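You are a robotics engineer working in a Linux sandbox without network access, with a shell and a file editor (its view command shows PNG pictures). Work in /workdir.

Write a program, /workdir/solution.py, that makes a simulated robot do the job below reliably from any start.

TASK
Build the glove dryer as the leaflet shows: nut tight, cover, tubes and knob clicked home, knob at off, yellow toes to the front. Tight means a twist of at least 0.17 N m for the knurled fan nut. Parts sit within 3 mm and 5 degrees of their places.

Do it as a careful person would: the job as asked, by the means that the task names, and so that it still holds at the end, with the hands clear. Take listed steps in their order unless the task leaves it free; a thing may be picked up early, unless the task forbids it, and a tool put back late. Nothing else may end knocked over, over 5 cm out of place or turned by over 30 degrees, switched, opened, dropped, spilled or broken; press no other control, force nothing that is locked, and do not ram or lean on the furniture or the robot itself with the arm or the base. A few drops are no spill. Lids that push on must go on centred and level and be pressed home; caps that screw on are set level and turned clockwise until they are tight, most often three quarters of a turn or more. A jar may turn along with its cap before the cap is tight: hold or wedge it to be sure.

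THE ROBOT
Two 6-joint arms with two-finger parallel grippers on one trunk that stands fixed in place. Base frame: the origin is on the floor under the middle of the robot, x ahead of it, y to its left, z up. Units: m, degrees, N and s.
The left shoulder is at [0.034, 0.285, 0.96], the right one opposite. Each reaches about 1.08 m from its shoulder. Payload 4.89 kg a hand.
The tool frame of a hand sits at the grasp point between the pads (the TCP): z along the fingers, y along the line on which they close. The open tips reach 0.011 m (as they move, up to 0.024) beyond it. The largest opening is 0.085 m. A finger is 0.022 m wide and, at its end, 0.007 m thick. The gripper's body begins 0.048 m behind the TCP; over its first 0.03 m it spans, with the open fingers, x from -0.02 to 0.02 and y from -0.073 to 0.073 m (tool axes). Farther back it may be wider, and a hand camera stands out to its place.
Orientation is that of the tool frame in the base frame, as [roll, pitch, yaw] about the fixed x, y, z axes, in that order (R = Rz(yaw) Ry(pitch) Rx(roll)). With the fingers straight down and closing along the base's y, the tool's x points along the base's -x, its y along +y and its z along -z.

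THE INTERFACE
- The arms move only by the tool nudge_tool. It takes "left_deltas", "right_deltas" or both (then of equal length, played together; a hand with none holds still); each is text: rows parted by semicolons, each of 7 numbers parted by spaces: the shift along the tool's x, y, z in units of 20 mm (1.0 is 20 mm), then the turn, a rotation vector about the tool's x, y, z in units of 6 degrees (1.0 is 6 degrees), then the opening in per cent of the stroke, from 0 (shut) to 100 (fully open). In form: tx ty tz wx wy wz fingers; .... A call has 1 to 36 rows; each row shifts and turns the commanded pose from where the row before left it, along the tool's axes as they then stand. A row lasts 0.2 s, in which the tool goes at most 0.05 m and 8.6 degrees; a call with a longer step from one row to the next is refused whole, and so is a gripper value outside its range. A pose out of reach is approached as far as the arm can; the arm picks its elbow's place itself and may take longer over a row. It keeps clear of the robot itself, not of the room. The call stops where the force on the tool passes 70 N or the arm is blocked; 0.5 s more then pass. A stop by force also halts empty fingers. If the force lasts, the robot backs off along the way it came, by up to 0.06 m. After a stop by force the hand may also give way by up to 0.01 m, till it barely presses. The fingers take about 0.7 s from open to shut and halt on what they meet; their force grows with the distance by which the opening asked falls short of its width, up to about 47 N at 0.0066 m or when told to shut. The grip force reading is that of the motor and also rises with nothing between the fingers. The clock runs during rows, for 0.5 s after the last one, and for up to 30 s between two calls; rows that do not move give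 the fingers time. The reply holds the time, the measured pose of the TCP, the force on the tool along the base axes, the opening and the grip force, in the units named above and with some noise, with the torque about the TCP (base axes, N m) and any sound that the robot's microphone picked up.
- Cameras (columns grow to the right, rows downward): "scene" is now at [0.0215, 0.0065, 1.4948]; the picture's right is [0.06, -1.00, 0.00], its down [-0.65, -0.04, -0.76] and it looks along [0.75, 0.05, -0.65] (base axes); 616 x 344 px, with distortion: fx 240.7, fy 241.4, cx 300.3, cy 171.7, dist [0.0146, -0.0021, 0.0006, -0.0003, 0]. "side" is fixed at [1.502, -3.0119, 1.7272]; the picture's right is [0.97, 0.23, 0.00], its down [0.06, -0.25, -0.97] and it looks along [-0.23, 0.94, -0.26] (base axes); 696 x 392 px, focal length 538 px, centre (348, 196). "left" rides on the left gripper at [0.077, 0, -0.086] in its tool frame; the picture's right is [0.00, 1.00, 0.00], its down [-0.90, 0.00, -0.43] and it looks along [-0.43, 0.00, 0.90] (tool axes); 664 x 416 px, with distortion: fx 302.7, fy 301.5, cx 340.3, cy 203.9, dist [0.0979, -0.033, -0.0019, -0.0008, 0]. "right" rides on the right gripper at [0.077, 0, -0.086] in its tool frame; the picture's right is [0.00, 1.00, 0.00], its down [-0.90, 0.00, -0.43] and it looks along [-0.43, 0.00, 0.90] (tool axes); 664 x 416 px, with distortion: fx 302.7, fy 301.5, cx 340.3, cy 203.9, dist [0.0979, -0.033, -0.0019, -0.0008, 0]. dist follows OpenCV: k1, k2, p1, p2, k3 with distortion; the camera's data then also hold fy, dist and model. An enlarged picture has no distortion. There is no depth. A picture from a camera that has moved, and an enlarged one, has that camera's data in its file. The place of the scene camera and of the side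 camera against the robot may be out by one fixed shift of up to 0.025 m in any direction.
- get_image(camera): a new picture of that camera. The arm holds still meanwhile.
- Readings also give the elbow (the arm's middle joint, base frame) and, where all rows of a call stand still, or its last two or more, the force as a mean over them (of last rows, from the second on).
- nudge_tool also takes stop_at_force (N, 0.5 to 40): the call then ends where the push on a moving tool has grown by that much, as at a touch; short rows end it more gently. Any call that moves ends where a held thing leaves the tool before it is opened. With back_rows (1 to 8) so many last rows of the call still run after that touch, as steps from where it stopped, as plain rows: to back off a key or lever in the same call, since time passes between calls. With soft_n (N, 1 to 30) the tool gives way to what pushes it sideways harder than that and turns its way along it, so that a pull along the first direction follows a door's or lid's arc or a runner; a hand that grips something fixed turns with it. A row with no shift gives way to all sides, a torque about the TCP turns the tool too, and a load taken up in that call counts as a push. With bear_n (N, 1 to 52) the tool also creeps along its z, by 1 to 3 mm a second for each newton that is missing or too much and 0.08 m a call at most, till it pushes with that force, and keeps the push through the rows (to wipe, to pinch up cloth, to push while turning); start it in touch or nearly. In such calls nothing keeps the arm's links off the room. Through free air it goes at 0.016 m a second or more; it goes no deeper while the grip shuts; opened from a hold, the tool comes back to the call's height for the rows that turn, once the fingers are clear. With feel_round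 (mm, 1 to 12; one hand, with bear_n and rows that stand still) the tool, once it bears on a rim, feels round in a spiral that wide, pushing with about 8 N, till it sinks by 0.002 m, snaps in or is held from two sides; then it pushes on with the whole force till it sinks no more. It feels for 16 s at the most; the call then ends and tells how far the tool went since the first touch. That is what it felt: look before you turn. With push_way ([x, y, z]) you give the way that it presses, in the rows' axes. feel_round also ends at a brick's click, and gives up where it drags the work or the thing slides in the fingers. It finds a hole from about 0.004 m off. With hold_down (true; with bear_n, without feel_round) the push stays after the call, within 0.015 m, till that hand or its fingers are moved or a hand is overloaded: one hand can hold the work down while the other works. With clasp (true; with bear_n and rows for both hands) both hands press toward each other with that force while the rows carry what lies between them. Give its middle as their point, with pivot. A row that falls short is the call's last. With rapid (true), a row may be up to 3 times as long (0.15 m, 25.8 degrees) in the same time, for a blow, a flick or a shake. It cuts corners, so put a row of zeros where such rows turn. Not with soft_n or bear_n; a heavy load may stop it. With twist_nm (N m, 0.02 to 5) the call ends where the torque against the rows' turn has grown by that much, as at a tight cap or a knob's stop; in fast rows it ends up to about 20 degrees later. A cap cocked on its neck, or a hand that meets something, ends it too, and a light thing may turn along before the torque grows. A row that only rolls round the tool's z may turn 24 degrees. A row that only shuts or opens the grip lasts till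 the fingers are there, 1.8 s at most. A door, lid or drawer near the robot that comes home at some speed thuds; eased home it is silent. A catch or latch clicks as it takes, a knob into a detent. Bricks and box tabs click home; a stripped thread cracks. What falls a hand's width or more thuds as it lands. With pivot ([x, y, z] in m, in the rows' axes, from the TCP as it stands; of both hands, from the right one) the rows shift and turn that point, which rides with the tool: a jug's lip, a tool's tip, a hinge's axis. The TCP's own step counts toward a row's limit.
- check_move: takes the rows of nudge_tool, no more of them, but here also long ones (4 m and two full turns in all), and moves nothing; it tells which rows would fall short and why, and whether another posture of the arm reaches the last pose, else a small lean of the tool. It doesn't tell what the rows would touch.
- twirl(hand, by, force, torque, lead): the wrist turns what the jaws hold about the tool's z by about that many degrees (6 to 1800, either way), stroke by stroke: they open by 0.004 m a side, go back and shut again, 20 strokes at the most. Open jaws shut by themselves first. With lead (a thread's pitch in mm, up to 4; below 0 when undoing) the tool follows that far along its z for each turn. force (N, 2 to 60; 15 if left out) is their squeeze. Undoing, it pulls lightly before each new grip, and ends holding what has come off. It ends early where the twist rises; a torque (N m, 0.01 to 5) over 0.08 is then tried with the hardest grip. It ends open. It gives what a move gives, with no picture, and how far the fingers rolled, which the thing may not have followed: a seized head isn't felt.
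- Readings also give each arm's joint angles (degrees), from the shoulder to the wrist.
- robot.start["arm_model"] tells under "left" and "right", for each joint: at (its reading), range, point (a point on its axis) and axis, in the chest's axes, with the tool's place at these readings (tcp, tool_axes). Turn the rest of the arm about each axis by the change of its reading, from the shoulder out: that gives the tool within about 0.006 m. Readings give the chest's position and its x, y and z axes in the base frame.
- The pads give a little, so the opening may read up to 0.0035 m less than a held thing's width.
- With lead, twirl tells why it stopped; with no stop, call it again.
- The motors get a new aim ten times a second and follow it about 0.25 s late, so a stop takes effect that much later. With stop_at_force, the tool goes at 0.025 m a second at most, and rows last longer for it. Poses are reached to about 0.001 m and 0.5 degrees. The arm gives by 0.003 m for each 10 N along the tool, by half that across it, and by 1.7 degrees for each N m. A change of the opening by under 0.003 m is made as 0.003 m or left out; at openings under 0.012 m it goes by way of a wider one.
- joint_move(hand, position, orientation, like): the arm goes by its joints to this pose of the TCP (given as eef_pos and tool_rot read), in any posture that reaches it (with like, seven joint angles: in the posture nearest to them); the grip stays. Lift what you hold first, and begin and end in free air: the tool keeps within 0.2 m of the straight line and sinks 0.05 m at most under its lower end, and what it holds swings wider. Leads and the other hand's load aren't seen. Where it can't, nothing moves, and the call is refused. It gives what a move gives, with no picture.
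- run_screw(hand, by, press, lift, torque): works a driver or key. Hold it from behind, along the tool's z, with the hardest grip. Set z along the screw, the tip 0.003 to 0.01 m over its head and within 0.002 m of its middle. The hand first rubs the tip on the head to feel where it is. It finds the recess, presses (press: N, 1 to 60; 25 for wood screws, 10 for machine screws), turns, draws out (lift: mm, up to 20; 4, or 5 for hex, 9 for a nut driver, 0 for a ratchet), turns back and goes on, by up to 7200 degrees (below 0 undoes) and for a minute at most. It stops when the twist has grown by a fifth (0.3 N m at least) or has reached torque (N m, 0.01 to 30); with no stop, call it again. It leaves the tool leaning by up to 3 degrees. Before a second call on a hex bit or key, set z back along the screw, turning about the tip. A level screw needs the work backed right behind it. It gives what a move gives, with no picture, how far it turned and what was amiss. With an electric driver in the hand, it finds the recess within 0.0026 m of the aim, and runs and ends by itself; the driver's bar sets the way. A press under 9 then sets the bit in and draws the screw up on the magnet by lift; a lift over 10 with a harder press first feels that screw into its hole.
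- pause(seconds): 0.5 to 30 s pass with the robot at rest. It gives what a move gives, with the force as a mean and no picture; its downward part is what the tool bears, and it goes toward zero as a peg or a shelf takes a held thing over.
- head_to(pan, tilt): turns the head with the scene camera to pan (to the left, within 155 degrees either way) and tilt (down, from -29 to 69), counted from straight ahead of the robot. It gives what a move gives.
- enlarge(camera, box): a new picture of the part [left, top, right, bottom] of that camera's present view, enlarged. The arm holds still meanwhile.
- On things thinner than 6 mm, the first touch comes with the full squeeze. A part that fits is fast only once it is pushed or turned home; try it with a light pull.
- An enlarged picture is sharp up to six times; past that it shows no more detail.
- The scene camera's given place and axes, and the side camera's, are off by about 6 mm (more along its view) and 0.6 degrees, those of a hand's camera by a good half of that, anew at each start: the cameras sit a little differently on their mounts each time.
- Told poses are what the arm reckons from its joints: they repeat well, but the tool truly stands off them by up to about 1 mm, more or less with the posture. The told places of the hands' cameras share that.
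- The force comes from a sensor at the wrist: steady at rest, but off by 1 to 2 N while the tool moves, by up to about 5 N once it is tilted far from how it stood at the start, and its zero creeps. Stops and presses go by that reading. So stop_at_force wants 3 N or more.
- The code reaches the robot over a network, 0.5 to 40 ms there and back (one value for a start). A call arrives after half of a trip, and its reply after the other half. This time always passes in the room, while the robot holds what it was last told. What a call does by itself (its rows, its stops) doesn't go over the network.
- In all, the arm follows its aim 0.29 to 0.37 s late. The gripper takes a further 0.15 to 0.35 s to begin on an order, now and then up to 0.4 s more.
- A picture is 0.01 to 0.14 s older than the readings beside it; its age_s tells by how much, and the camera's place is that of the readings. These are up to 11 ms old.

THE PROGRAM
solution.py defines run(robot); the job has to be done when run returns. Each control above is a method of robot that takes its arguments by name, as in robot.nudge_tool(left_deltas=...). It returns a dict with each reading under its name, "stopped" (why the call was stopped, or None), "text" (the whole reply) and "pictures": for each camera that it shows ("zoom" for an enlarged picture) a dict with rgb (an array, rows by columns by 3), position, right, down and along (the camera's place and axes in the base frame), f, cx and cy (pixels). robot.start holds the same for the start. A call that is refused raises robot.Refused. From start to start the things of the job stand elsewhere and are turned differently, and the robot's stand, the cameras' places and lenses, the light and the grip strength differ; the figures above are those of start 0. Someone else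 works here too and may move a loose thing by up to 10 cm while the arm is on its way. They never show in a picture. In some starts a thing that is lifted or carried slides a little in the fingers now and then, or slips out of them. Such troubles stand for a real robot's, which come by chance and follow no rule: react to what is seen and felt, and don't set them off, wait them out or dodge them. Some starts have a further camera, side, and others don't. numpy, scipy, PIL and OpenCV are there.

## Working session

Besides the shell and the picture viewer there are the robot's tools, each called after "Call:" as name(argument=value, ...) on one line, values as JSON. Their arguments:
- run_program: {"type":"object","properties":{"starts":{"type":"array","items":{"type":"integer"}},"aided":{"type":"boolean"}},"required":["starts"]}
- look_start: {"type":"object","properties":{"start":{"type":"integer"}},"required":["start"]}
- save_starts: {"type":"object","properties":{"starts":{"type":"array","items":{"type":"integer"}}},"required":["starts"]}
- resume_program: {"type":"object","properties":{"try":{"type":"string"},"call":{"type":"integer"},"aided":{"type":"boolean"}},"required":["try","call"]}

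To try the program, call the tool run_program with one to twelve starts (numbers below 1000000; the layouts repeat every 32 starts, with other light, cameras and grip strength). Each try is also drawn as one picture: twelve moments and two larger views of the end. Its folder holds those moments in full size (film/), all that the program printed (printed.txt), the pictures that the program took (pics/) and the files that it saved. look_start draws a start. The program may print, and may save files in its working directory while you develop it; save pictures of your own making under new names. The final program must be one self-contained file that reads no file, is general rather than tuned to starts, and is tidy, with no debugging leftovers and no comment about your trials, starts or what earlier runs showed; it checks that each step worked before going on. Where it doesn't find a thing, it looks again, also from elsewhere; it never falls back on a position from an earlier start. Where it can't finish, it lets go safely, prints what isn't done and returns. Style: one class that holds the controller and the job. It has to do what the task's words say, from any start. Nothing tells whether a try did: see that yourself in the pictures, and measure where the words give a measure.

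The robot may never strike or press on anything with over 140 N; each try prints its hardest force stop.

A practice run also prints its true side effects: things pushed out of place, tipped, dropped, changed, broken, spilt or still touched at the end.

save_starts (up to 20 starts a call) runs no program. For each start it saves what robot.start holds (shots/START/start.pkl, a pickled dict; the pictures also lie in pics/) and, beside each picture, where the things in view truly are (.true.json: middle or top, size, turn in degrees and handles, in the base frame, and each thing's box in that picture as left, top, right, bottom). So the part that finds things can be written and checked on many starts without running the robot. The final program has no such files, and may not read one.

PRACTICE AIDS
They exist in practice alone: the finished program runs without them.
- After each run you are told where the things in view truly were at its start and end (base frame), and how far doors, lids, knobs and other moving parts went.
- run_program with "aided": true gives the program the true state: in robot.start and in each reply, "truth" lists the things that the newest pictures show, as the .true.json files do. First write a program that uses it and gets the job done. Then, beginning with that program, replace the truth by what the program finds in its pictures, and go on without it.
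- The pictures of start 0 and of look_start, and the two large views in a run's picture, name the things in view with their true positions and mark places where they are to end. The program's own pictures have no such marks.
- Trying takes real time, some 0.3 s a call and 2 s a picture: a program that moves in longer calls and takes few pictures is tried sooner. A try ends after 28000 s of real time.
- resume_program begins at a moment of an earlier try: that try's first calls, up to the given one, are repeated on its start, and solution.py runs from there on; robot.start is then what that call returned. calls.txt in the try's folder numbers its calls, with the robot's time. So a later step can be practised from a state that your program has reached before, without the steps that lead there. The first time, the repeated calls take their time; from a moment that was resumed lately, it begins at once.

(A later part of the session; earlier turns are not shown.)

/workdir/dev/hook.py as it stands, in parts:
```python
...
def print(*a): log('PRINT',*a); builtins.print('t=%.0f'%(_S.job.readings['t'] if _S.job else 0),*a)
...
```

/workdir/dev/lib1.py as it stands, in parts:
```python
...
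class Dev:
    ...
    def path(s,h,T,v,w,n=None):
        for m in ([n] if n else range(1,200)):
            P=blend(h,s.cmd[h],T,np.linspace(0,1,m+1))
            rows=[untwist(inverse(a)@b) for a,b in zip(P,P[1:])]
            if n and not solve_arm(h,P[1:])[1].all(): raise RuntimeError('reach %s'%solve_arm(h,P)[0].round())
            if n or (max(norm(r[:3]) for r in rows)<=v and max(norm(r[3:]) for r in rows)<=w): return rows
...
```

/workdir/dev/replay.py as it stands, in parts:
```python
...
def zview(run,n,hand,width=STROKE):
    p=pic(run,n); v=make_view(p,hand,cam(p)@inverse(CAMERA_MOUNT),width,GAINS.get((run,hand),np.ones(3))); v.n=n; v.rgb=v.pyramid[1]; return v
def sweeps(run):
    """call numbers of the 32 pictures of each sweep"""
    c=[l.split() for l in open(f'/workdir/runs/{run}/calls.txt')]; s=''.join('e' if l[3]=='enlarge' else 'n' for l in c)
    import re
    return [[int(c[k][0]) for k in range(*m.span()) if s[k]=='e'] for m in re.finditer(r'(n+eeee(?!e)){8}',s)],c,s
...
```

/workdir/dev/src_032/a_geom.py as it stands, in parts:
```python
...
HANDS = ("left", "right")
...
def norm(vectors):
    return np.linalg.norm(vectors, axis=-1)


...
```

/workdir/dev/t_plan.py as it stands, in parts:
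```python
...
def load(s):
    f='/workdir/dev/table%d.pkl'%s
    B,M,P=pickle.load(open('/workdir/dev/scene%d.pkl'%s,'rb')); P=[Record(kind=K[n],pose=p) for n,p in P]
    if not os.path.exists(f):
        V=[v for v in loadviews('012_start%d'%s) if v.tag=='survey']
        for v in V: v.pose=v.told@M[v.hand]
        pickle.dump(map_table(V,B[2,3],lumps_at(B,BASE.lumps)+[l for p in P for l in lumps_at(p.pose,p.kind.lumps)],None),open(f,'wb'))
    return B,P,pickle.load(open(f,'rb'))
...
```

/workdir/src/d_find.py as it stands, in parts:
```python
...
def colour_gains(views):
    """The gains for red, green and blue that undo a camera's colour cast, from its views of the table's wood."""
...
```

```bash
cd /workdir && sed -n 1,330p src/f_job.py
```

```text
# --------------------------------------------------------------------------------------
# The controller and the job
# --------------------------------------------------------------------------------------

# Stations of the left hand (x, y, yaw, tilt) for looking over the table; the right one mirrors them.
SURVEY = [(0.50, 0.14, -15, 0), (0.66, 0.14, 20, 0), (0.78, 0.14, -20, 5), (0.83, 0.16, 0, 22),
          (0.83, 0.38, -20, 18), (0.74, 0.40, 20, 0), (0.62, 0.40, -25, 0), (0.48, 0.38, 15, 0)]
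SURVEY_HEIGHT = 1.12
PARKED = shift(0.42, -0.45, SURVEY_HEIGHT) @ hand_down()
THREAD_LENGTH, NUT_TORQUE = 5.4 * MM, 0.26
SIDEWAYS_GIVE = 0.25 * MM
PACE, CARRYING_PACE = 0.045, 0.025


class Setback(Exception):
    """Something went wrong that another try may put right."""


class Lost(Setback):
    """A thing is not where it was believed to be."""


class Stuck(Exception):
    """The job cannot be finished."""


class GloveDryer:
    """Builds the glove dryer with two arms and their hand cameras."""

    def __init__(self, robot):
        self.robot = robot
        self.readings = robot.start
        self.aim = {hand: self.tool(hand) for hand in HANDS}
        self.opening = {hand: STROKE for hand in HANDS}
        self.gains = {hand: np.ones(3) for hand in HANDS}
        self.steps = leaflet_steps()
        self.places = [place for step in self.steps for place in step]
        self.mounts = self.base = self.table = self.load = self.worked_on = None
        self.built = BASE.mesh
        self.parts, self.doubted = [], []
        self.sweeps, self.up_to_date = 0, False
        self.cover = next(place for place in self.places if place.kind is COVER)
        self.slides = [np.zeros(3)]

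    # ----- What stands where -----------------------------------------------------------

    def open_places(self):
        return [place for place in self.places if not place.filled]

    def dryer(self, filled=(), empty=None):
        """The base with what is built onto it; its lumps take further places as filled, or one as empty."""
        lumps = lumps_at(self.base, BASE.lumps)
        for place in [place for place in self.places if place.filled and place is not empty] + list(filled):
            lumps += lumps_at(self.base @ place.pose, place.kind.lumps)
        return Record(pose=self.base, mesh=self.built, lumps=lumps)

    def scene(self, *without, **places):
        """What stands on the table, leaving out some loose parts."""
        lumps = self.dryer(**places).lumps
        for part in self.parts:
            if not any(part is other for other in without):
                lumps += lumps_at(part.pose, part.kind.lumps)
        return Record(table=self.table, lumps=lumps)

    def forget(self, part):
        self.parts = [other for other in self.parts if other is not part]

    def doubt(self, part):
        self.forget(part)
        self.doubted.append(part)

    def set_filled(self, place, filled):
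        place.filled = filled
        skins = [moved(other.pose, other.kind.mesh.skin) for other in self.places if other.filled]
        self.built = solid(BASE.mesh.skin, *skins)

    # ----- The arms --------------------------------------------------------------------

    def call(self, control, **arguments):
        try:
            reply = getattr(self.robot, control)(**arguments)
        except self.robot.Refused as refusal:
            raise Setback(f"the robot refuses: {refusal}") from None
        if "left_eef_pos" in reply:
            self.readings = reply
        if self.worked_on and any(line.startswith("heard") and "snap" in line for line in reply["text"].splitlines()):
            self.worked_on.fast = True
        return reply

    def tool(self, hand):
        pose = shift(*self.readings[hand + "_eef_pos"])
        pose[:3, :3] = Rotation.from_euler("xyz", self.readings[hand + "_tool_rot"], degrees=True).as_matrix()
        return pose

    def width(self, hand):
        return self.readings[hand + "_grip_width"]

    def force(self, hand):
        return np.array(self.readings[hand + "_contact_force"])

    def nudge(self, rows, **options):
        """Play rows of shifts (m) and turns (degrees) for one hand or both; tells why they were stopped."""
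        for hand, steps in rows.items():
            fingers = np.full(len(steps), 100 * self.opening[hand] / STROKE)
            table = np.c_[np.array(steps) / ([0.02] * 3 + [6] * 3), fingers]
            options[hand + "_deltas"] = ";".join(" ".join(f"{value:.5f}" for value in row) for row in table)
        return self.call("nudge_tool", **options)["stopped"] or ""

    def rows_to(self, goals, pace):
        """For each hand equally many rows that lead to its goal, none of them too long."""
        count = max(1, int(max(norm((goal - self.aim[hand])[:3, 3]) for hand, goal in goals.items()) / pace))
        while True:
            rows = {}
            for hand, goal in goals.items():
                path = blend(hand, self.aim[hand], goal, np.linspace(0, 1, count + 1))
                rows[hand] = np.array([untwist(step) for step in inverse(path[:-1]) @ path[1:]])
            steps = np.concatenate(list(rows.values()))
            excess = max(norm(steps[:, :3]).max() / pace, norm(steps[:, 3:]).max() / 8.2)
            if excess <= 1:
                return rows
            count = max(count + 1, int(count * excess))

    def move(self, goals, pace=PACE, guard=None):
        """Move straight to the goals, by pace metres a row. With a guard (N), tells whether a touch ended it."""
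        for _ in range(4):
            rows, stop = self.rows_to(goals, pace), ""
            for first in range(0, len(next(iter(rows.values()))), 36):
                stop = stop or self.nudge({hand: steps[first:first + 36] for hand, steps in rows.items()},
                                          **({"stop_at_force": guard} if guard else {}))
            misses = {hand: untwist(inverse(goal) @ self.tool(hand)) for hand, goal in goals.items()}
            astray = any(norm(miss[:3]) > 2 * MM or norm(miss[3:]) > 1.5 for miss in misses.values())
            for hand, goal in goals.items():
                self.aim[hand] = self.tool(hand) if stop or astray else goal @ twist(0.3 * misses[hand])
            self.mind_load()
            if "left the tool" in stop:
                continue
            if stop and not guard:
                raise Lost("the arm met something")
            if stop or not astray or (guard and abs(self.force(hand)[2]) > guard / 2):
                return bool(stop) or astray
        if any(norm(miss[:3]) > 6 * MM for miss in misses.values()):
            raise Setback("the arm does not get to where it is sent")
        return False

    def mind_load(self):
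        """Notice a load that has left the fingers. A soft one may hardly be felt, so the camera has the last word."""
        load = self.load
        if not load or (self.width(load.hand) > 4 * MM and self.readings[load.hand + "_grasp_force"] > 0.6):
            return
        if self.width(load.hand) > 4 * MM:
            view = self.look(load.hand)
            result = find_in_hand(load.kind, view.tool @ load.pose, view)
            if result.match > 0.4 or result.score > 0.25:
                return
        self.load = None
        raise Lost(f"the {load.kind.name} slipped out of the fingers")

    def set_fingers(self, hand, opening):
        self.opening[hand] = opening
        for _ in range(3):
            if not self.nudge({hand: np.zeros((3, 6))}):
                return
            self.aim[hand] = self.tool(hand)

    def bear(self, hand, force, aside=(0, 0), rows=5, **options):
        """Press straight down with this force, wherever the tool points, shifting so far to the side."""
        to_tool, steps = self.tool(hand)[:3, :3].T, np.zeros((rows, 6))
        steps[0, :3] = to_tool @ [*aside, 0]
        stop = self.nudge({hand: steps}, bear_n=force, push_way=(to_tool @ -UP).tolist(), **options)
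        self.aim[hand] = self.tool(hand)
        if "on something outside" in stop:
            raise Setback("the arm met something")

    def press(self, hand, most, at_rest):
        """Press harder and harder, up to that force or a click, giving way to the side; then ease off."""
        for force in np.linspace(most, 0, 1 + int(np.ceil(most / 8)))[-2::-1]:
            if not self.worked_on.fast:
                self.bear(hand, float(force), np.clip(self.force(hand) - at_rest, -6, 6)[:2] * SIDEWAYS_GIVE)
        if most > 8:
            self.bear(hand, 3, rows=6)

    def pull_to(self, hand, goal):
        """Move gently to a pose; tells whether the hand and its load came free."""
        for _ in range(3):
            if not self.move({hand: goal}, 3.5 * MM, guard=8):
                return True
            if self.force(hand)[2] < -7:
                break
        return False

    def travel(self, hand, goal, guard=None):
        """Go to a pose by a route that keeps the arm and its load clear of everything known."""
        cargo, pace = (outer_points(self.load.kind, self.load.pose), CARRYING_PACE) if self.load else ([], PACE)
        route = plan_route(self.scene(), hand, self.aim[hand], goal, self.opening[hand], cargo)
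        if route.room < -2 * MM:
            raise Setback("there is no free way for the arm")
        for pose in route.vias:
            if not np.allclose(pose, self.aim[hand], atol=4 * MM) and not np.allclose(pose, goal):
                self.move({hand: pose}, pace)
        return self.move({hand: goal}, pace, guard)

    def park(self, hand):
        parked = as_right_arm(hand, PARKED)
        if norm((self.aim[hand] - parked)[:3, 3]) > 0.1:
            self.travel(hand, parked)

    def make_way_for(self, hand):
        self.park(HANDS[1 - HANDS.index(hand)])

    # ----- Looking ---------------------------------------------------------------------

    def look(self, hand, box=(0, 0, 1, 1)):
        """A view through a hand's camera, free of distortion; box is in shares of the whole picture."""
        size = self.robot.start["pictures"][hand]["rgb"].shape[1::-1]
        reply = self.call("enlarge", camera=hand, box=np.rint(np.tile(size, 2) * box).astype(int).tolist())
        view = make_view(reply["pictures"]["zoom"], hand, self.tool(hand), self.width(hand), self.gains[hand])
        if self.mounts:
            view.pose = view.told @ self.mounts[hand]
        return view

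    def look_at_mark(self, view, pose):
        """A much enlarged view of the mark on the knob, which this view shows at that pose."""
        middle = np.clip(project(view, apply(inverse(view.pose) @ pose, [KNOB_MARK.centre]))[0] / view.size, 0.1, 0.9)
        return self.look(view.hand, np.r_[middle - 0.1, middle + 0.1])

    def look_at_place(self, hand, place):
        place.views = [self.look(hand)]
        place.close_up = self.look_at_mark(place.views[0], self.base @ place.pose) if place.kind is KNOB else None

    def sweep(self):
        """Views of the whole table. Each sweep takes them from somewhat other places than the last."""
        if self.table:
            for hand in HANDS:
                self.park(hand)
        aside, swing = [(0, 0), (0.04, 14), (-0.03, -14)][self.sweeps % 3]
        self.sweeps += 1
        self.opening, views = {hand: STROKE for hand in HANDS}, []
        for x, y, yaw, tilt in SURVEY:
            station = raised("left", shift(x, y + aside, SURVEY_HEIGHT) @ hand_down(yaw + swing, tilt), 0)
            self.move({"left": station, "right": as_right_arm("left", station)})
            views += [self.look(hand, box) for hand in HANDS for box in ((0, 0, 0.6, 0.6), (0.4, 0, 1, 0.6))]
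        return views

    def survey(self):
        """Find the base, every part that is not yet built in, and the free room on the table."""
        for _ in range(3):
            if self.take_stock(self.sweep()):
                break
        if not self.mounts:
            raise Stuck("the dryer's base is nowhere to be seen")
        self.up_to_date = True

    def take_stock(self, views):
        """Tells whether these views show everything that is needed."""
        if not self.mounts:
            self.gains = {hand: colour_gains([view for view in views if view.hand == hand]) for hand in HANDS}
            for view in views:
                view.colours = colour_maps(view.pyramid[2], self.gains[view.hand])
        if not self.refit_base(views):
            base = find_base(views, self.built)
            if not base:
                return False
            self.base = base.pose
        if not self.mounts:
            self.table = map_table(views, self.base[2, 3], self.dryer().lumps, None)
            base_views, pad_views = (left + right for left, right in zip(*map(self.view_base, HANDS)))
            base_views += best_views(views, BASE.mesh, self.base, 8)
            self.base, self.mounts = calibrate(base_views, pad_views, self.base)
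            for view in views:
                view.pose = view.told @ self.mounts[view.hand]
        self.parts = find_parts(views, self.open_places(), self.dryer(), self.parts, self.doubted, self.sweeps > 1)
        self.table = map_table(views, self.base[2, 3], self.scene().lumps, self.table)
        for place in self.places:
            if place.filled and not place.checked:
                place.views, place.close_up = best_views(views, place.kind.mesh, self.base @ place.pose, 6), None
        return len(self.parts) == len(self.open_places())

    def view_base(self, hand):
        """Views of the base from well above the parts, with the camera turned several ways, and views of the pads."""
        self.make_way_for(hand)
        middle = self.base[:3, 3] + [0, 0, 0.07]
        ahead = heading(middle - shoulder_of(hand))
        views, pad_views = [], []
        for swing, steepest, roll in ((0, 10, -60), (-30, 30, 0), (25, 48, 20), (0, 10, 70)):
            for tilt in range(steepest, 70, 5):
                camera = shift(*middle) @ hand_down(ahead + swing, tilt) @ turn("z", 90 + roll) @ shift(0, 0, -0.33)
                pose = camera @ turn("x", -14) @ inverse(CAMERA_MOUNT)
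                if (pose[2, 3] > self.base[2, 3] + 0.21 and solve_arm(hand, pose)[1]
                        and not plan_route(self.scene(), hand, self.aim[hand], pose, STROKE, []).vias):
                    self.move({hand: pose})
                    views.append(self.look(hand, (0.22, 0.02, 0.81, 0.61)))
                    if len(pad_views) < 2:
                        pad_views.append(self.look(hand, (0.21, 0.4, 0.81, 1)))
                    break
        return views, pad_views or [self.look(hand, (0.21, 0.4, 0.81, 1))]

    def refit_base(self, views, hiding=()):
        """Correct the base's pose; tells whether that agrees with the views. A single one need not show the base."""
        if self.base is None:
            return False
        views = best_views(views, BASE.mesh, self.base, 8) if len(views) > 1 else views
        for spread, steps in (([2, 2, 0, 0, 0, 0.5, 0], (2, 1, 1)), ([15, 15, 0, 0, 0, 4, 0], (8, 8, 4, 4, 2, 1))):
            result = locate(self.built, self.base, views, spread, steps, hiding, count=500)
            if result.seen <= 30:
                return len(views) == 1
            if result.support > 0.33:
                self.base = result.pose
                return True
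        return False

    def look_at_part(self, hand, part):
        """Correct a loose part's pose from close by."""
        views = [self.look(hand)]
        pose = turn_to_mark(part.pose, views) if part.kind is KNOB else part.pose
        for starts in ([pose], nearby(pose)):
            result = best_fit(part.kind.mesh, starts, views, doubt_about(part), hiding=[(self.built, self.base)])
            if result.score > 0.42:
                break
        if result.score < 0.3 and result.support < 0.45:
            self.doubt(part)
            raise Lost(f"the {part.kind.name} is not where it was seen")
        part.pose = result.pose
        if part.kind is KNOB and lean(part.pose) < 10:
            part.pose = trim_to_mark(part.pose, self.look_at_mark(views[0], part.pose), [(self.built, self.base)])

    # ----- Handling one part -------------------------------------------------------------

    def stand_off(self, hand, grip, pose):
```

```bash
cd /workdir && ls dev/bench/*.cal | sed 's/.*\///' | tr '\n' ' '; ls runs | tr '\n' ' ' | fold -w 200 | tail -8; head -20 dev/vis.py
```

```text
014_start129.cal 014_start132.cal 014_start133.cal 014_start142.cal 014_start147.cal 014_start157.cal 016_start129.cal 016_start131.cal 016_start133.cal 016_start134.cal 016_start142.cal 016_start157.cal 017_start136.cal 017_start137.cal 017_start138.cal 017_start145.cal 017_start149.cal 017_start150.cal 017_start151.cal 017_start154.cal 017_start155.cal 017_start159.cal 018_start135.cal 018_start139.cal 018_start140.cal 018_start141.cal 018_start143.cal 018_start144.cal 018_start146.cal 018_start150.cal 018_start151.cal 018_start154.cal 019_start168.cal 019_start169.cal 019_start171.cal 019_start177.cal 019_start180.cal 019_start184.cal 019_start185.cal 019_start187.cal 019_start188.cal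 019_start190.cal 020_start192.cal 020_start193.cal 020_start195.cal 020_start196.cal 020_start197.cal 020_start198.cal 020_start203.cal 020_start211.cal 020_start220.cal 020_start221.cal 021_start162.cal 021_start164.cal 021_start170.cal 021_start173.cal 021_start181.cal 021_start191.cal 021_start194.cal 021_start206.cal 021_start209.cal 021_start224.cal 022_start1281.cal 022_start1287.cal 022_start1289.cal 022_start1291.cal 022_start1298.cal 022_start1299.cal 022_start1302.cal 022_start1303.cal 022_start1306.cal 022_start1309.cal 023_start1299.cal 023_start1303.cal 024_start1315.cal 024_start1317.cal 024_start1318.cal 024_start1320.cal 024_start1324.cal 024_start1327.cal 024_start1328.cal 024_start1332.cal 024_start1336.cal 024_start1337.cal 025_start1339.cal 025_start1340.cal 025_start1342.cal 025_start1344.cal 025_start1346.cal 025_start1351.cal 025_start1361.cal 025_start1363.cal 025_start1367.cal 025_start1375.cal 0_start203 020_start211 020_start220 020_start221 021_start162 021_start164 021_start170 021_start173 021_start181 021_start191 021_start194 021_start206 021_start209 021_start224 022_start1281 022_st
art1287 022_start1289 022_start1291 022_start1298 022_start1299 022_start1302 022_start1303 022_start1306 022_start1309 023_start1299 023_start1303 024_start1315 024_start1317 024_start1318 024_start1
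320 024_start1324 024_start1327 024_start1328 024_start1332 024_start1336 024_start1337 025_start1339 025_start1340 025_start1342 025_start1344 025_start1346 025_start1351 025_start1361 025_start1363 
025_start1367 025_start1375 026_start1337 026_start1340 026_start1372 026_start1404 026_start142 026_start144 026_start145 026_start151 026_start173 026_start190 027_start173 028_start2000 028_start20
01 028_start2002 028_start2003 028_start2004 028_start2005 028_start2006 028_start2007 028_start2008 028_start2009 029_start3026 029_start3031 029_start3058 029_start3063 029_start3090 029_start3095 0
29_start3122 029_start3154 029_start3186 029_start3218 030_start2002 030_start2007 030_start3058 030_start3090 030_start3095 030_start3154 030_start3250 030_start3282 030_start3314 030_start3346 031_s
tart2002 031_start3031 031_start3058 031_start3090 031_start3095 031_start3154 031_start3314 031_start3346 031_start3378 031_start3410 032_start2010 032_start2011 032_start2012 032_start2013 032_start
2014 032_start2015 032_start2016 032_start2017 032_start2018 032_start2019 import pickle,json,sys,time,glob
import os
os.environ['OMP_NUM_THREADS']='1'; os.environ['OPENBLAS_NUM_THREADS']='1'
for _f in sorted(glob.glob('/workdir/src/[a-f]_*.py')): exec(compile(open(_f).read(),_f,'exec'))
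np.set_printoptions(suppress=True,linewidth=170,precision=4)
def mkview(p):
    v=make_view(p,p['hand'],p['tool'],p['width'],p.get('gains',np.ones(3))); v.tag=p.get('tag'); v.width=p['width']; v.truth=p.get('truth'); v.rgb=v.pyramid[1]
    if 'pose' in p: v.pose=p['pose']
    return v
def loadviews(d): return [mkview(p) for p in pickle.load(open(f'/workdir/runs/{d}/views.pkl','rb'))]
def overlay(view,items,scale=1,count=900,crop=None,flip=True,hiding=()):
    im=cv2.resize(np.ascontiguousarray(view.rgb[...,::-1]),None,fx=scale,fy=scale,interpolation=cv2.INTER_CUBIC)
    allp=[]
    for mesh,pose in items:
        T=inverse(view.pose)@pose
        if apply(T,mesh.corners)[:,2].max()<0.02: continue
        p,n=outline(mesh,T,view,count,screens_in(view,hiding))
        px=(project(view,apply(T,p))+0.5)*scale-0.5; allp.append(px)
        for u,v in np.rint(px).astype(int): im[v,u]=(255,0,255)
    if crop:
```

```bash
cd /workdir && (OMP_NUM_THREADS=1 OPENBLAS_NUM_THREADS=1 nohup python3 dev/b_find.py wb 0 2 > /tmp/wb0.log 2>&1 &) ; (OMP_NUM_THREADS=1 OPENBLAS_NUM_THREADS=1 nohup python3 dev/b_find.py wb 1 2 > /tmp/wb1.log 2>&1 &) ; sleep 240; ls dev/bench/*.wb | wc -l; cat /tmp/wb0.log /tmp/wb1.log
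```

```text
28
```

```bash
cd /workdir && sed -n 330,900p src/f_job.py
```

```text
    def stand_off(self, hand, grip, pose):
        """Bring the open hand to where it views a part, ready for that grip."""
        self.make_way_for(hand)
        self.opening[hand] = grip.opening
        self.travel(hand, raised(hand, pose @ grip.pose @ shift(0, 0, -grip.back), 0))

    def close_on(self, hand, grip, part_kind, pose):
        """Go in from the stand-off and take hold of a part."""
        goal = pose @ grip.pose
        self.move({hand: goal @ shift(0, 0, -grip.clear)})
        if self.move({hand: goal}, 5 * MM, guard=6) and norm((self.tool(hand) - goal)[:3, 3]) > 2.5 * MM:
            raise Lost(f"the fingers met something at the {part_kind.name}")
        for _ in range(3):
            self.set_fingers(hand, grip.squeeze)
            if grip.width - 6 * MM < self.width(hand) < max(grip.width, grip.opening - PLAY) + 3 * MM:
                break
            self.set_fingers(hand, grip.opening)
        else:
            raise Lost(f"the fingers did not close on the {part_kind.name} as they should")
        miss = (inverse(self.tool(hand)) @ goal)[:3, 3]
        self.load = Record(kind=part_kind, hand=hand, grip=grip, origin=pose,
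                           pose=shift(miss[0], 0, miss[2]) @ inverse(grip.pose))

    def pick(self, move):
        """Look at a part from close by, take it and lift it free. One that will not lift off its place is built in."""
        hand, grip, part = move.hand, move.grip, move.part
        part.pose = move.start
        self.stand_off(hand, grip, part.pose)
        self.look_at_part(hand, part)
        goal = part.pose @ grip.pose
        if (norm(untwist(inverse(self.aim[hand]) @ goal)[3:]) > 20
                or np.isinf(tool_costs(self.scene(part), hand, goal[None], [grip], part.lift, 2.5 * MM)[0])):
            raise Setback(f"the {part.kind.name} lies otherwise than it seemed")
        try:
            self.close_on(hand, grip, part.kind, part.pose)
        except Lost:
            self.doubt(part)
            raise
        self.forget(part)
        if not self.pull_to(hand, shift(0, 0, part.lift) @ goal):
            for place in self.open_places():
                if place.kind is part.kind and norm((self.base @ place.pose - part.pose)[:2, 3]) < 6 * MM:
                    self.set_filled(place, True)
                    place.fast = self.tighten(hand) if part.kind is NUT else bool(part.kind.presses)
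            self.let_go()
            raise Lost(f"the {part.kind.name} does not come free")

    def bring_over(self, end, height):
        """Carry the load to that height over the pose end, and see there how it sits in the fingers."""
        load = self.load
        goal = end @ inverse(load.pose)
        self.travel(load.hand, raised(load.hand, goal, goal[2, 3] + height))
        view = self.look(load.hand)
        result = find_in_hand(load.kind, view.tool @ load.pose, view)
        load.seen = result.score > 0.25 or result.match > 0.8
        if result.score > 0.3:
            load.pose = inverse(view.tool) @ result.pose
        return view

    def present_grip(self):
        return fitted(Record(pose=inverse(self.load.pose), opening=self.load.grip.opening), self.load.kind.mesh)

    def tool_for(self, end, lift):
        """The tool's pose that puts the load, as it now sits in the fingers, at this pose or a like one; or None."""
        load, grip = self.load, self.present_grip()
        for as_it_is in (True, False):
            costs, spins = grip_costs(self.scene(), load.hand, load.kind, [grip], end[None], lift, as_it_is)
            if np.isfinite(costs[0, 0]):
                return end @ load.kind.spins[spins[0, 0]] @ grip.pose
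        return None

    def let_go(self):
        """Open the fingers and draw back to the stand-off. Returns the pose at which the load is left."""
        hand, grip, self.load = self.load.hand, self.present_grip(), None
        tool = self.tool(hand)
        self.set_fingers(hand, grip.opening)
        self.aim[hand], stand_off = self.tool(hand), tool @ shift(0, 0, -grip.back)
        if not np.allclose(raised(hand, stand_off, 0), stand_off):
            self.move({hand: tool @ shift(0, 0, -grip.clear)}, 0.012)
        self.move({hand: raised(hand, stand_off, 0)}, 0.012)
        return tool @ inverse(grip.pose)

    def set_down(self, end):
        """Put the load on the table, to take it anew from there."""
        load, hand, part_kind = self.load, self.load.hand, self.load.kind
        self.bring_over(end, 0.045)
        goal = self.tool_for(end, 0.008)
        if goal is None:
            goal, load.pose, load.seen = end @ load.grip.pose, inverse(load.grip.pose), False
        end = goal @ load.pose
        if not (self.travel(hand, shift(0, 0, 0.008) @ goal, guard=6)
                or self.move({hand: shift(0, 0, -0.004) @ goal}, 1.2 * MM, guard=3.5)
                or self.move({hand: shift(0, 0, -0.018) @ goal}, 1.2 * MM, guard=3)):
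            load.seen = False
            raise Setback(f"the {part_kind.name} does not meet the table")
        as_planned = (load.seen and abs((self.tool(hand) - goal)[2, 3]) < 4 * MM
                      and load.grip.opening < load.grip.width + PLAY + 3 * MM)
        end[:2, 3] = self.let_go()[:2, 3]
        self.parts.append(loose(part_kind, end, 0 if part_kind.two_ended or lean(end) < 1 else 6))
        if not as_planned:
            self.up_to_date = False
            self.park(hand)
            self.parts.pop()

    def install(self, place, end):
        """Put the load in its place and seat it."""
        hand, part_kind, on_base = self.load.hand, place.kind, inverse(self.base) @ end
        self.worked_on, place.tried = place, True
        for _ in range(3):
            view = self.bring_over(self.base @ on_base, place.travel + 0.035)
            if not self.refit_base([view], [(part_kind.mesh, view.tool @ self.load.pose)]):
                raise Lost("the base is not where it was")
            goal = self.tool_for(self.base @ on_base, place.travel + 0.004)
            if goal is None or not self.load.seen:
                raise Setback(f"the {part_kind.name} sits awkwardly in the fingers")
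            on_base = inverse(self.base) @ goal @ self.load.pose
            free_at = goal[2, 3] + place.travel + 0.012
            if self.insert(place, goal) or not self.pull_to(hand, raised(hand, self.aim[hand], free_at)):
                break
        else:
            raise Setback(f"the {part_kind.name} does not go in")
        self.set_filled(place, True)
        self.let_go()
        self.look_at_place(hand, place)
        place.mends = 0

    def insert(self, place, goal):
        """Lower the load to the goal, feeling for the way in where it catches; tells whether it went in."""
        hand, part_kind = self.load.hand, place.kind
        rests_at = THREAD_LENGTH if part_kind is NUT else 0
        in_by = place.travel - 3 * MM if part_kind is CARTRIDGE else rests_at + (3.2 if part_kind is NUT else 5) * MM

        def is_in():
            return place.fast or self.tool(hand)[2, 3] - goal[2, 3] < in_by

        place.felt_home = False
        if self.travel(hand, shift(0, 0, place.travel + 0.004) @ goal, guard=6):
            return False
        at_rest = self.force(hand)
        self.move({hand: shift(0, 0, rests_at - 2 * MM) @ goal}, 1.6 * MM, guard=4)
        for _ in range(2):
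            if not is_in():
                self.bear(hand, 10, rows=3, feel_round=4)
        if not is_in():
            return False
        self.press(hand, part_kind.push, at_rest)
        place.felt_home = part_kind.push <= 10 and self.tool(hand)[2, 3] - goal[2, 3] < 2.5 * MM
        if part_kind is not NUT:
            return True
        # The nut looks much the same either way up, but upside down it slides past the thread.
        if self.tool(hand)[2, 3] - goal[2, 3] < THREAD_LENGTH / 2:
            load, over = self.load, flip(NUT_HEIGHT)
            load.pose, load.origin = load.pose @ over, load.origin @ over
            load.grip = flipped([load.grip], NUT_HEIGHT)[0]
            raise Setback("the fan nut is upside down")
        place.fast = self.tighten(hand)
        return place.fast

    def tighten(self, hand):
        """Run the nut down its thread until it resists with more than the twist asked for; else undo it."""
        top, stop = self.tool(hand)[2, 3], ""
        for _ in range(4):
            stop = stop or self.call("twirl", hand=hand, by=900, force=20, torque=NUT_TORQUE, lead=1.0)["stopped"] or ""
            self.aim[hand], self.opening[hand] = self.tool(hand), self.width(hand)
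        if "rose to the torque" in stop and top - self.tool(hand)[2, 3] > 2 * MM:
            return True
        self.mind_load()
        for _ in range(2):
            stop = self.call("twirl", hand=hand, by=-1500, force=30, lead=-1.0)["stopped"]
            self.aim[hand] = self.tool(hand)
            if stop:
                break
        self.set_fingers(hand, 0)
        return False

    # ----- Making sure that a part is home -------------------------------------------------

    def secure(self, place):
        """Judge a part at its place by its newest views; if it is not home, push it, turn it or take it as loose."""
        part_kind, views, place.views = place.kind, place.views, []
        if not views:
            raise Lost(f"the {part_kind.name} has to be looked at again")
        self.worked_on = place
        self.set_filled(place, False)
        self.refit_base(views, [(part_kind.mesh, self.base @ place.pose)])
        found = find_at_place(place, self.dryer(), views, place.close_up)
        if found.score < 0.25 and (part_kind is KNOB or not place.fast):
            self.set_filled(place, place.fast)
            raise Lost(f"the {part_kind.name} is not seen at its place")
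        if not place.fast and (found.beside > 3.5 * MM or found.leans > 6 or place.mends > 2 or part_kind is NUT):
            self.parts.append(loose(part_kind, found.pose, 2, place.travel + 0.012))
            raise Setback(f"the {part_kind.name} does not sit right")
        self.set_filled(place, True)
        # One view tells less about a part's height than the hand has felt, and little about a glove nozzle's heading.
        if len(views) == 1:
            may_turn, may_rise = 6 if part_kind is GLOVE else 2.2, 12 if place.felt_home else 3
        else:
            may_turn, may_rise = 4.2 if part_kind is KNOB else 3.3, 3.5
        leeway = min(place.mends, 2)
        if part_kind.presses and not place.fast:
            self.press_home(place, found.above)
        elif abs(found.turned) > may_turn + leeway or (not place.fast and found.above > (may_rise + leeway / 2) * MM):
            self.adjust(place, found)
        else:
            place.checked = True

    def press_home(self, place, above):
        """Press on a part's top with the finger tips until it clicks."""
        place.mends += 1
        hold = best_hold(self.scene(empty=place), place.kind, place.kind.presses, [self.base @ place.pose], 0.02)
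        if not hold:
            raise Lost(f"the {place.kind.name} cannot be pressed home")
        hand, grip, pose = hold
        goal = pose @ grip.pose
        self.make_way_for(hand)
        self.set_fingers(hand, grip.width)
        self.travel(hand, raised(hand, goal, goal[2, 3] + max(above, 0) + 0.014))
        at_rest = self.force(hand)
        self.move({hand: shift(0, 0, -4 * MM) @ goal}, 2 * MM, guard=4)
        self.press(hand, 51, at_rest)
        self.move({hand: shift(0, 0, 0.01) @ self.aim[hand]}, 4 * MM)
        self.opening[hand] = 0.05
        self.move({hand: raised(hand, self.aim[hand] @ shift(0, 0, -0.04), 0)}, 0.012)
        self.look_at_place(hand, place)

    def adjust(self, place, found):
        """Take hold of a part where it sits, turn it toward its proper heading and push it down."""
        place.mends += 1
        part_kind, axis = place.kind, self.base @ place.pose
        pose, by = axis @ shift(0, 0, max(found.above, 0)) @ turn("z", found.turned), -np.clip(found.turned, -40, 40)
        hold = best_hold(self.scene(empty=place), part_kind, part_kind.grips, [pose, pose @ turn("z", by)], 0)
        if not hold:
            raise Lost(f"the {part_kind.name} cannot be put right")
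        hand, grip, pose = hold
        self.stand_off(hand, grip, pose)
        self.close_on(hand, grip, part_kind, pose)
        self.load.origin = None
        at_rest = self.force(hand)
        self.move({hand: axis @ turn("z", by) @ inverse(axis) @ self.aim[hand]}, 1 * MM, guard=10)
        if not place.fast:
            self.press(hand, min(37, 2 * part_kind.push), at_rest)
        self.let_go()
        self.look_at_place(hand, place)

    # ----- The job -----------------------------------------------------------------------

    def most_hemmed_in(self, places):
        """Of the open places, the one that would be hardest to get at once the others are filled."""
        def loss(place):
            now, later = (site_options(self.scene(filled=filled), place, self.base).costs.min()
                          for filled in ([], [other for other in places if other is not place]))
            return min(later, 50) - 0.9 * min(now, 50)

        return max(places, key=loss) if len(places) > 1 else places[0]

    def move_aside(self, part):
        """The best move that brings a part to a handier spot of the table."""
        place = next(place for place in self.open_places() if place.kind is part.kind)
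        move = plan_move(self.scene(part), part, place, self.base, by_way_of_table=True)
        return move if move.effort < 6 else min(move, plan_fetch(self.scene(part), part), key=lambda move: move.cost)

    def clearing_move(self, part, place=None):
        """The best move that takes away another part which keeps the hands from this one or from its place."""
        holds = {hand: pinches(part, hand) for hand in HANDS}

        def barred(*without):
            scene = self.scene(part, *without)
            efforts = [pinch_costs(scene, part, hand, holds[hand]).min(initial=np.inf) for hand in HANDS]
            return np.isinf(min(pick_cost(scene, part.kind, part.pose), *efforts)
                            + (site_options(scene, place, self.base).costs.min() if place else 0))

        in_the_way = [] if barred(*self.parts) else self.parts
        for other in in_the_way:
            fewer = [third for third in in_the_way if third is not other]
            in_the_way = in_the_way if barred(*fewer) else fewer
        return min(map(self.move_aside, in_the_way), key=lambda move: move.cost, default=Record(cost=np.inf))

    def rescue_move(self, parts):
        """A move that helps to fetch a part which would be hard to get at once the dryer has grown, or None."""
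        for part in parts:
            last = max(k for k, place in enumerate(self.places) if place.kind is part.kind)
            grown = Record(table=self.table, lumps=self.dryer(self.places[:last]).lumps)
            later = pick_cost(grown, part.kind, part.pose)
            if later > 4.5 and later >= pick_cost(self.scene(part), part.kind, part.pose) + 2.5:
                move = self.move_aside(part)
                if np.isfinite(move.cost) and move.effort + pick_cost(grown, part.kind, move.end) < later - 2:
                    return move
                move = self.clearing_move(part) if np.isinf(later) else Record(cost=np.inf)
                if np.isfinite(move.cost):
                    return move
        return None

    def next_move(self, step):
        """The move that best serves to fill one more place of this step."""
        place = self.most_hemmed_in([place for place in step if not place.filled])
        parts = [part for part in self.parts if part.kind is place.kind]
        if not parts:
            raise Lost(f"no {place.kind.name} is in sight")
        best = min((plan_move(self.scene(part), part, place, self.base) for part in parts), key=lambda move: move.cost)
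        if np.isfinite(best.cost):
            return best.place and self.rescue_move(part for part in self.parts if part is not best.part) or best
        for part in parts:
            move = self.clearing_move(part, place)
            if np.isinf(move.cost) and np.isinf(pick_cost(self.scene(part), part.kind, part.pose)):
                move = self.move_aside(part)
            if np.isfinite(move.cost):
                return move
        for part in parts:
            self.forget(part)
        raise Lost(f"no {place.kind.name} can be brought to its place")

    def needed_slide(self, step):
        """Shifts of the dryer that bring a part within reach which it screens; in the last check, the one back."""
        if step is self.places:
            return [-sum(self.slides)] if norm(sum(self.slides)) > 0.02 else []
        alone = self.scene(*self.parts)
        for part in self.parts if self.cover.fast and len(self.slides) < 6 else ():
            if np.isinf(pick_cost(alone, part.kind, part.pose)) and np.isinf(plan_fetch(alone, part).cost):
                legs = plan_slide(self.table, self.dryer(), self.parts, part)
                if legs:
                    return legs
        return []

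    def slide_dryer(self, legs):
        """Take the dryer by its cover and slide it over the table."""
        hold = best_hold(self.scene(empty=self.cover), COVER, COVER.grips, [self.base @ self.cover.pose], 0)
        if not hold:
            raise Lost("the dryer cannot be taken hold of")
        hand, grip, pose = hold
        self.stand_off(hand, grip, pose)
        if not self.refit_base([self.look(hand)]):
            raise Lost("the base is not where it was")
        pose[:3, 3] = (self.base @ self.cover.pose)[:3, 3]
        self.close_on(hand, grip, COVER, pose)
        self.load.origin, self.up_to_date = None, False
        for leg in legs:
            start = self.tool(hand)
            blocked = self.move({hand: shift(*leg) @ self.aim[hand]}, 4 * MM, guard=35)
            self.slides.append((self.tool(hand) - start)[:3, 3] * [1, 1, 0])
            self.base = shift(*self.slides[-1]) @ self.base
            if blocked:
                raise Lost("the dryer does not slide")
        self.let_go()

    def carry_out(self, move):
        """Make a move; a grip with which it fails is less favoured from then on."""
        try:
            self.pick(move)
            if move.place:
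                self.install(move.place, move.end)
            else:
                self.set_down(move.end)
        except Setback:
            move.grip.penalty += 0.7
            raise

    def free_hands(self):
        """After a setback: draw the hands away from what they are near, and put the load on the table."""
        if self.load:
            load, hand, origin = self.load, self.load.hand, self.load.origin
            above = raised(hand, self.aim[hand], min(self.aim[hand][2, 3] + 0.03, SURVEY_HEIGHT))
            if origin is not None and self.pull_to(hand, above):
                elsewhere = resting_places(self.scene(), load.kind, rest_like(load.kind, origin), 5)
                ends = np.concatenate([[origin], elsewhere])
                costs = tool_costs(self.scene(), hand, ends @ load.grip.pose, [load.grip] * len(ends), 0.008)
                self.set_down(ends[np.argmin(costs + 5 * (np.arange(len(ends)) == 0))])
            else:
                self.let_go()
            return
        for hand in HANDS:
            if self.aim[hand][2, 3] < SURVEY_HEIGHT - 0.06:
                self.move({hand: raised(hand, self.aim[hand] @ shift(0, 0, -0.05), 0)}, 0.012, guard=15)

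    def do_step(self, step):
        """Fill and check the places of one step, getting over setbacks on the way."""
        setbacks, tidy = 0, True
        for _ in range(20 + 10 * len(step)):
            if all(place.checked for place in step):
                return
            try:
                if not tidy:
                    self.free_hands()
                    tidy = True
                if not self.up_to_date:
                    self.survey()
                unchecked = [place for place in self.places if place.filled and not place.checked]
                legs = self.needed_slide(step) if step is self.places or not unchecked else []
                if legs:
                    self.slide_dryer(legs)
                elif unchecked:
                    self.secure(unchecked[0])
                else:
                    self.carry_out(self.next_move(step))
            except Setback as trouble:
                print("trying again, as", trouble)
                setbacks, tidy = setbacks + 1, False
                self.up_to_date &= not isinstance(trouble, Lost)
                if setbacks > 6 + len(step):
                    break
        raise Stuck("too many tries have failed")

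    def withdraw(self):
        """Leave the hands empty and clear of the work."""
        for _ in range(3):
            try:
                if self.load:
                    self.free_hands()
                for hand in HANDS if self.table else ():
                    self.park(hand)
                return
            except Setback as trouble:
                print("withdrawing:", trouble)

    def build(self):
        """Do the leaflet's steps in their order, check the whole, and leave the hands clear."""
        try:
            for step in self.steps:
                self.do_step(step)
            # What a later step may have brushed against is checked once more.
            for place in self.places:
                place.checked, place.mends = place.kind not in (KNOB, CARTRIDGE, GLOVE, BOOT), 0
            self.up_to_date = False
            self.do_step(self.places)
            print("the glove dryer is built")
        except Stuck as reason:
            not_done = [place.kind.name for place in self.places if not place.checked]
            print(f"stopped, as {reason}; not done:", ", ".join(not_done))
        finally:
            self.withdraw()


def run(robot):
    GloveDryer(robot).build()
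```

```bash
cd /workdir && for i in $(seq 1 56); do n=$(ls dev/bench/*.wb | wc -l); pgrep -f b_find.py >/dev/null || break; sleep 10; done; ls dev/bench/*.wb | wc -l; cat /tmp/wb0.log /tmp/wb1.log; python3 dev/b_sum.py v3 wb
```

```text
85
===== v3 85 cpu 14.6
MISS ['142 boot nozzle no cand', '142 only 17']
WRONG ['188 collar 0.40 (1.10 0.33)', '220 collar 0.35 (1.10 0.33)', '1340 collar 0.38 (1.10 0.33)']
fan          med 0.79 low: 0.54[190 t1.0 s1.00] 0.62[149 t1.0 s0.92] 0.64[145 t1.0 s0.95] 0.68[169 t1.0 s1.00] | false: 0.18[144 0.78 -0.55] 0.15[1299 1.03 0.37] 0.14[133 1.09 -0.06]
filter       med 0.68 low: 0.40[144 t1.0 s0.75] 0.46[1340 t1.0 s0.78] 0.55[141 t1.0 s0.92] 0.55[140 t1.0 s0.99] | false: 0.30[194 1.12 -0.59] 0.28[162 1.12 -0.59] 0.23[1346 1.13 -0.59]
cartridge    med 0.59 low: 0.37[170 t1.0 s1.00] 0.45[154 t1.0 s1.00] 0.46[173 t1.0 s1.00] 0.46[197 t1.0 s1.00] | false: 
collar       med 0.63 low: 0.34[145 t1.0 s0.75] 0.35[145 t1.0 s0.80] 0.36[145 t1.0 s0.74] 0.38[209 t1.0 s0.75] | false: 0.17[1324 0.93 -0.53] 0.17[141 0.93 -0.53] 0.16[139 0.93 -0.53]
boot nozzle  med 0.68 low: 0.42[180 t1.0 s0.98] 0.45[1340 t1.0 s0.91] 0.46[145 t1.0 s0.99] 0.49[206 t1.0 s0.99] | false: 0.19[142 0.85 0.44] 0.06[190 1.20 0.02]
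glove nozzle med 0.63 low: 0.44[149 t1.0 s1.00] 0.45[190 t1.0 s1.00] 0.49[157 t1.0 s1.00] 0.52[144 t1.0 s1.00] | false: 0.23[194 1.11 0.66] 0.20[162 1.11 0.66] 0.20[1346 1.11 0.66]
fan nut      med 0.65 low: 0.54[169 t1.0 s1.00] 0.54[1340 t1.0 s0.99] 0.56[145 t1.0 s0.99] 0.57[190 t1.0 s0.99] | false: 0.34[144 0.75 -0.68] 0.31[1336 0.75 -0.66] 0.30[1346 1.07 -0.56]
cover        med 0.57 low: 0.46[145 t1.0 s0.99] 0.48[149 t1.0 s1.00] 0.50[138 t1.0 s0.97] 0.51[177 t1.0 s0.98] | false: 0.11[190 1.12 0.14] 0.11[170 1.13 0.15] 0.08[136 1.11 0.09]
knob         med 0.59 low: 0.45[144 t1.0 s0.95] 0.46[197 t1.0 s1.00] 0.46[149 t1.0 s1.00] 0.47[145 t1.0 s1.00] | false: 0.23[196 0.81 -0.64] 0.21[197 0.86 -0.64] 0.21[149 0.86 -0.64]
long tube    med 0.56 low: 0.34[184 t1.0 s1.00] 0.36[170 t1.0 s0.99] 0.38[1289 t1.0 s1.00] 0.38[1336 t1.0 s0.97] | false: 0.31[187 1.12 0.32] 0.28[1299 1.02 0.21] 0.27[1363 1.02 0.35]
short tube   med 0.58 low: 0.38[145 t1.0 s0.99] 0.41[1302 t1.0 s1.00] 0.42[170 t0.9 s1.00] 0.44[1302 t1.0 s0.99] | false: 0.31[1340 1.03 -0.13] 0.27[131 1.08 -0.10] 0.25[224 1.08 0.18]
===== wb 85 cpu 15.0
MISS ['142 boot nozzle no cand', '142 only 17', '1340 long tube no cand', '1340 only 17']
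WRONG ['188 collar 0.40 (1.10 0.33)', '220 collar 0.35 (1.10 0.33)', '1340 collar 0.38 (1.10 0.33)']
fan          med 0.78 low: 0.59[1339 t1.0 s1.00] 0.59[149 t1.0 s0.91] 0.60[1309 t1.0 s1.00] 0.60[169 t1.0 s1.00] | false: 0.18[1291 1.08 0.27] 0.16[224 1.10 -0.18] 0.15[142 0.86 -0.59]
filter       med 0.68 low: 0.45[144 t1.0 s0.82] 0.51[1340 t1.0 s0.93] 0.54[141 t1.0 s0.94] 0.55[157 t1.0 s0.97] | false: 0.30[194 1.12 -0.59] 0.28[162 1.12 -0.59] 0.23[1346 1.13 -0.59]
cartridge    med 0.58 low: 0.42[173 t1.0 s1.00] 0.42[1340 t1.0 s1.00] 0.43[170 t1.0 s1.00] 0.46[154 t1.0 s1.00] | false: 
collar       med 0.63 low: 0.33[145 t1.0 s0.74] 0.33[145 t1.0 s0.75] 0.35[145 t1.0 s0.72] 0.37[144 t1.0 s0.75] | false: 0.17[1324 0.93 -0.53] 0.17[141 0.93 -0.53] 0.16[139 0.93 -0.53]
boot nozzle  med 0.68 low: 0.32[206 t1.0 s0.94] 0.45[1340 t1.0 s0.92] 0.45[1339 t1.0 s0.64] 0.46[180 t1.0 s0.97] | false: 0.19[142 0.85 0.44] 0.11[144 0.70 -0.70] 0.09[220 1.27 -0.22]
glove nozzle med 0.63 low: 0.45[149 t1.0 s1.00] 0.48[157 t1.0 s1.00] 0.49[144 t1.0 s1.00] 0.51[144 t1.0 s1.00] | false: 0.23[1281 0.85 -0.56] 0.21[162 1.11 0.66] 0.19[1346 1.11 0.66]
fan nut      med 0.65 low: 0.54[169 t1.0 s0.99] 0.54[1340 t1.0 s0.99] 0.56[145 t1.0 s0.97] 0.57[144 t1.0 s0.81] | false: 0.34[144 0.75 -0.68] 0.31[1336 0.75 -0.66] 0.31[1346 1.07 -0.56]
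cover        med 0.57 low: 0.46[145 t1.0 s0.99] 0.48[149 t1.0 s1.00] 0.49[138 t1.0 s0.97] 0.51[177 t1.0 s0.98] | false: 0.10[145 1.13 0.14] 0.08[1291 1.12 0.14] 0.07[180 0.99 0.60]
knob         med 0.59 low: 0.44[144 t1.0 s0.99] 0.45[149 t1.0 s1.00] 0.46[197 t1.0 s1.00] 0.47[145 t1.0 s1.00] | false: 0.23[196 0.81 -0.64] 0.23[181 0.86 -0.64] 0.21[197 0.86 -0.64]
long tube    med 0.55 low: 0.34[184 t1.0 s1.00] 0.37[1289 t1.0 s1.00] 0.38[1336 t1.0 s0.97] 0.39[173 t1.0 s0.99] | false: 0.28[1291 1.10 0.22] 0.26[220 1.04 -0.10] 0.25[188 1.04 -0.10]
short tube   med 0.57 low: 0.37[145 t1.0 s0.99] 0.43[170 t0.9 s1.00] 0.43[1302 t1.0 s1.00] 0.44[1340 t1.0 s0.98] | false: 0.25[1344 1.08 0.19] 0.24[141 1.10 0.23] 0.24[133 1.10 -0.04]
```

```bash
cd /workdir && cat > /tmp/g.py <<'EOF'
exec(open('/workdir/dev/replay.py').read())
k,n=map(int,sys.argv[1:3])
runs=[r for r in sorted(os.listdir('/workdir/runs')) if r[:3].isdigit() and int(r[:3])>=14 and os.path.exists(f'/workdir/runs/{r}/pics/002_zoom.png')]
seen={}
for r in runs: seen[int(r.split('start')[1])]=r
colour_maps=lambda *a:None
out={}
for s,run in sorted(seen.items())[k::n]:
    try:
        ns=sweeps(run)[0][0]
        V=[zview(run,m,HANDS[j//2%2]) for j,m in enumerate(ns)]
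        out[s]=[colour_gains([v for v in V if v.hand==h]) for h in HANDS]
    except Exception as e: print(run,e)
pickle.dump(out,open(f'/tmp/gains{k}.pkl','wb'))
EOF
python3 /tmp/g.py 0 2 & python3 /tmp/g.py 1 2; wait; python3 - <<'EOF'
import pickle,numpy as np
g={**pickle.load(open('/tmp/gains0.pkl','rb')),**pickle.load(open('/tmp/gains1.pkl','rb'))}
a=np.log(np.array(list(g.values())).reshape(-1,3))[:,[0,2]]
print(len(a)); print(np.percentile(a,[0,1,5,25,50,75,95,99,100],axis=0).round(3))
for s in (1340,206,1339,2012,3122,145,144): print(s,np.log(g[s])[:,[0,2]].round(3).tolist())
keys=[(s,h) for s in g for h in (0,1)]
o=np.argsort(-np.linalg.norm(a,axis=1))[:15]
for i in o: print(keys[i],a[i].round(3))
EOF
```

```text
246
[[-0.167 -0.171]
 [-0.102 -0.135]
 [-0.083 -0.092]
 [-0.036 -0.043]
 [ 0.001 -0.007]
 [ 0.031  0.024]
 [ 0.08   0.082]
 [ 0.118  0.133]
 [ 0.298  0.169]]
1340 [[0.077, -0.085], [0.072, -0.134]]
206 [[0.036, 0.031], [0.021, 0.013]]
1339 [[-0.038, -0.07], [-0.048, -0.051]]
2012 [[0.043, -0.035], [0.298, -0.171]]
3122 [[0.044, -0.033], [0.1, -0.112]]
145 [[0.05, 0.006], [0.05, 0.016]]
144 [[0.077, -0.088], [0.037, -0.104]]
(2012, 1) [ 0.298 -0.171]
(190, 0) [-0.167  0.169]
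(1291, 1) [ 0.155 -0.136]
(170, 0) [-0.136  0.142]
(3026, 0) [-0.105  0.142]
(3031, 1) [ 0.097 -0.148]
(146, 1) [ 0.124 -0.095]
(1375, 1) [ 0.097 -0.119]
(1340, 1) [ 0.072 -0.134]
(3058, 1) [ 0.08  -0.129]
(3122, 1) [ 0.1   -0.112]
(136, 0) [-0.084  0.122]
(3314, 1) [ 0.101 -0.093]
(3154, 1) [ 0.106 -0.078]
(1320, 0) [-0.098  0.081]
```

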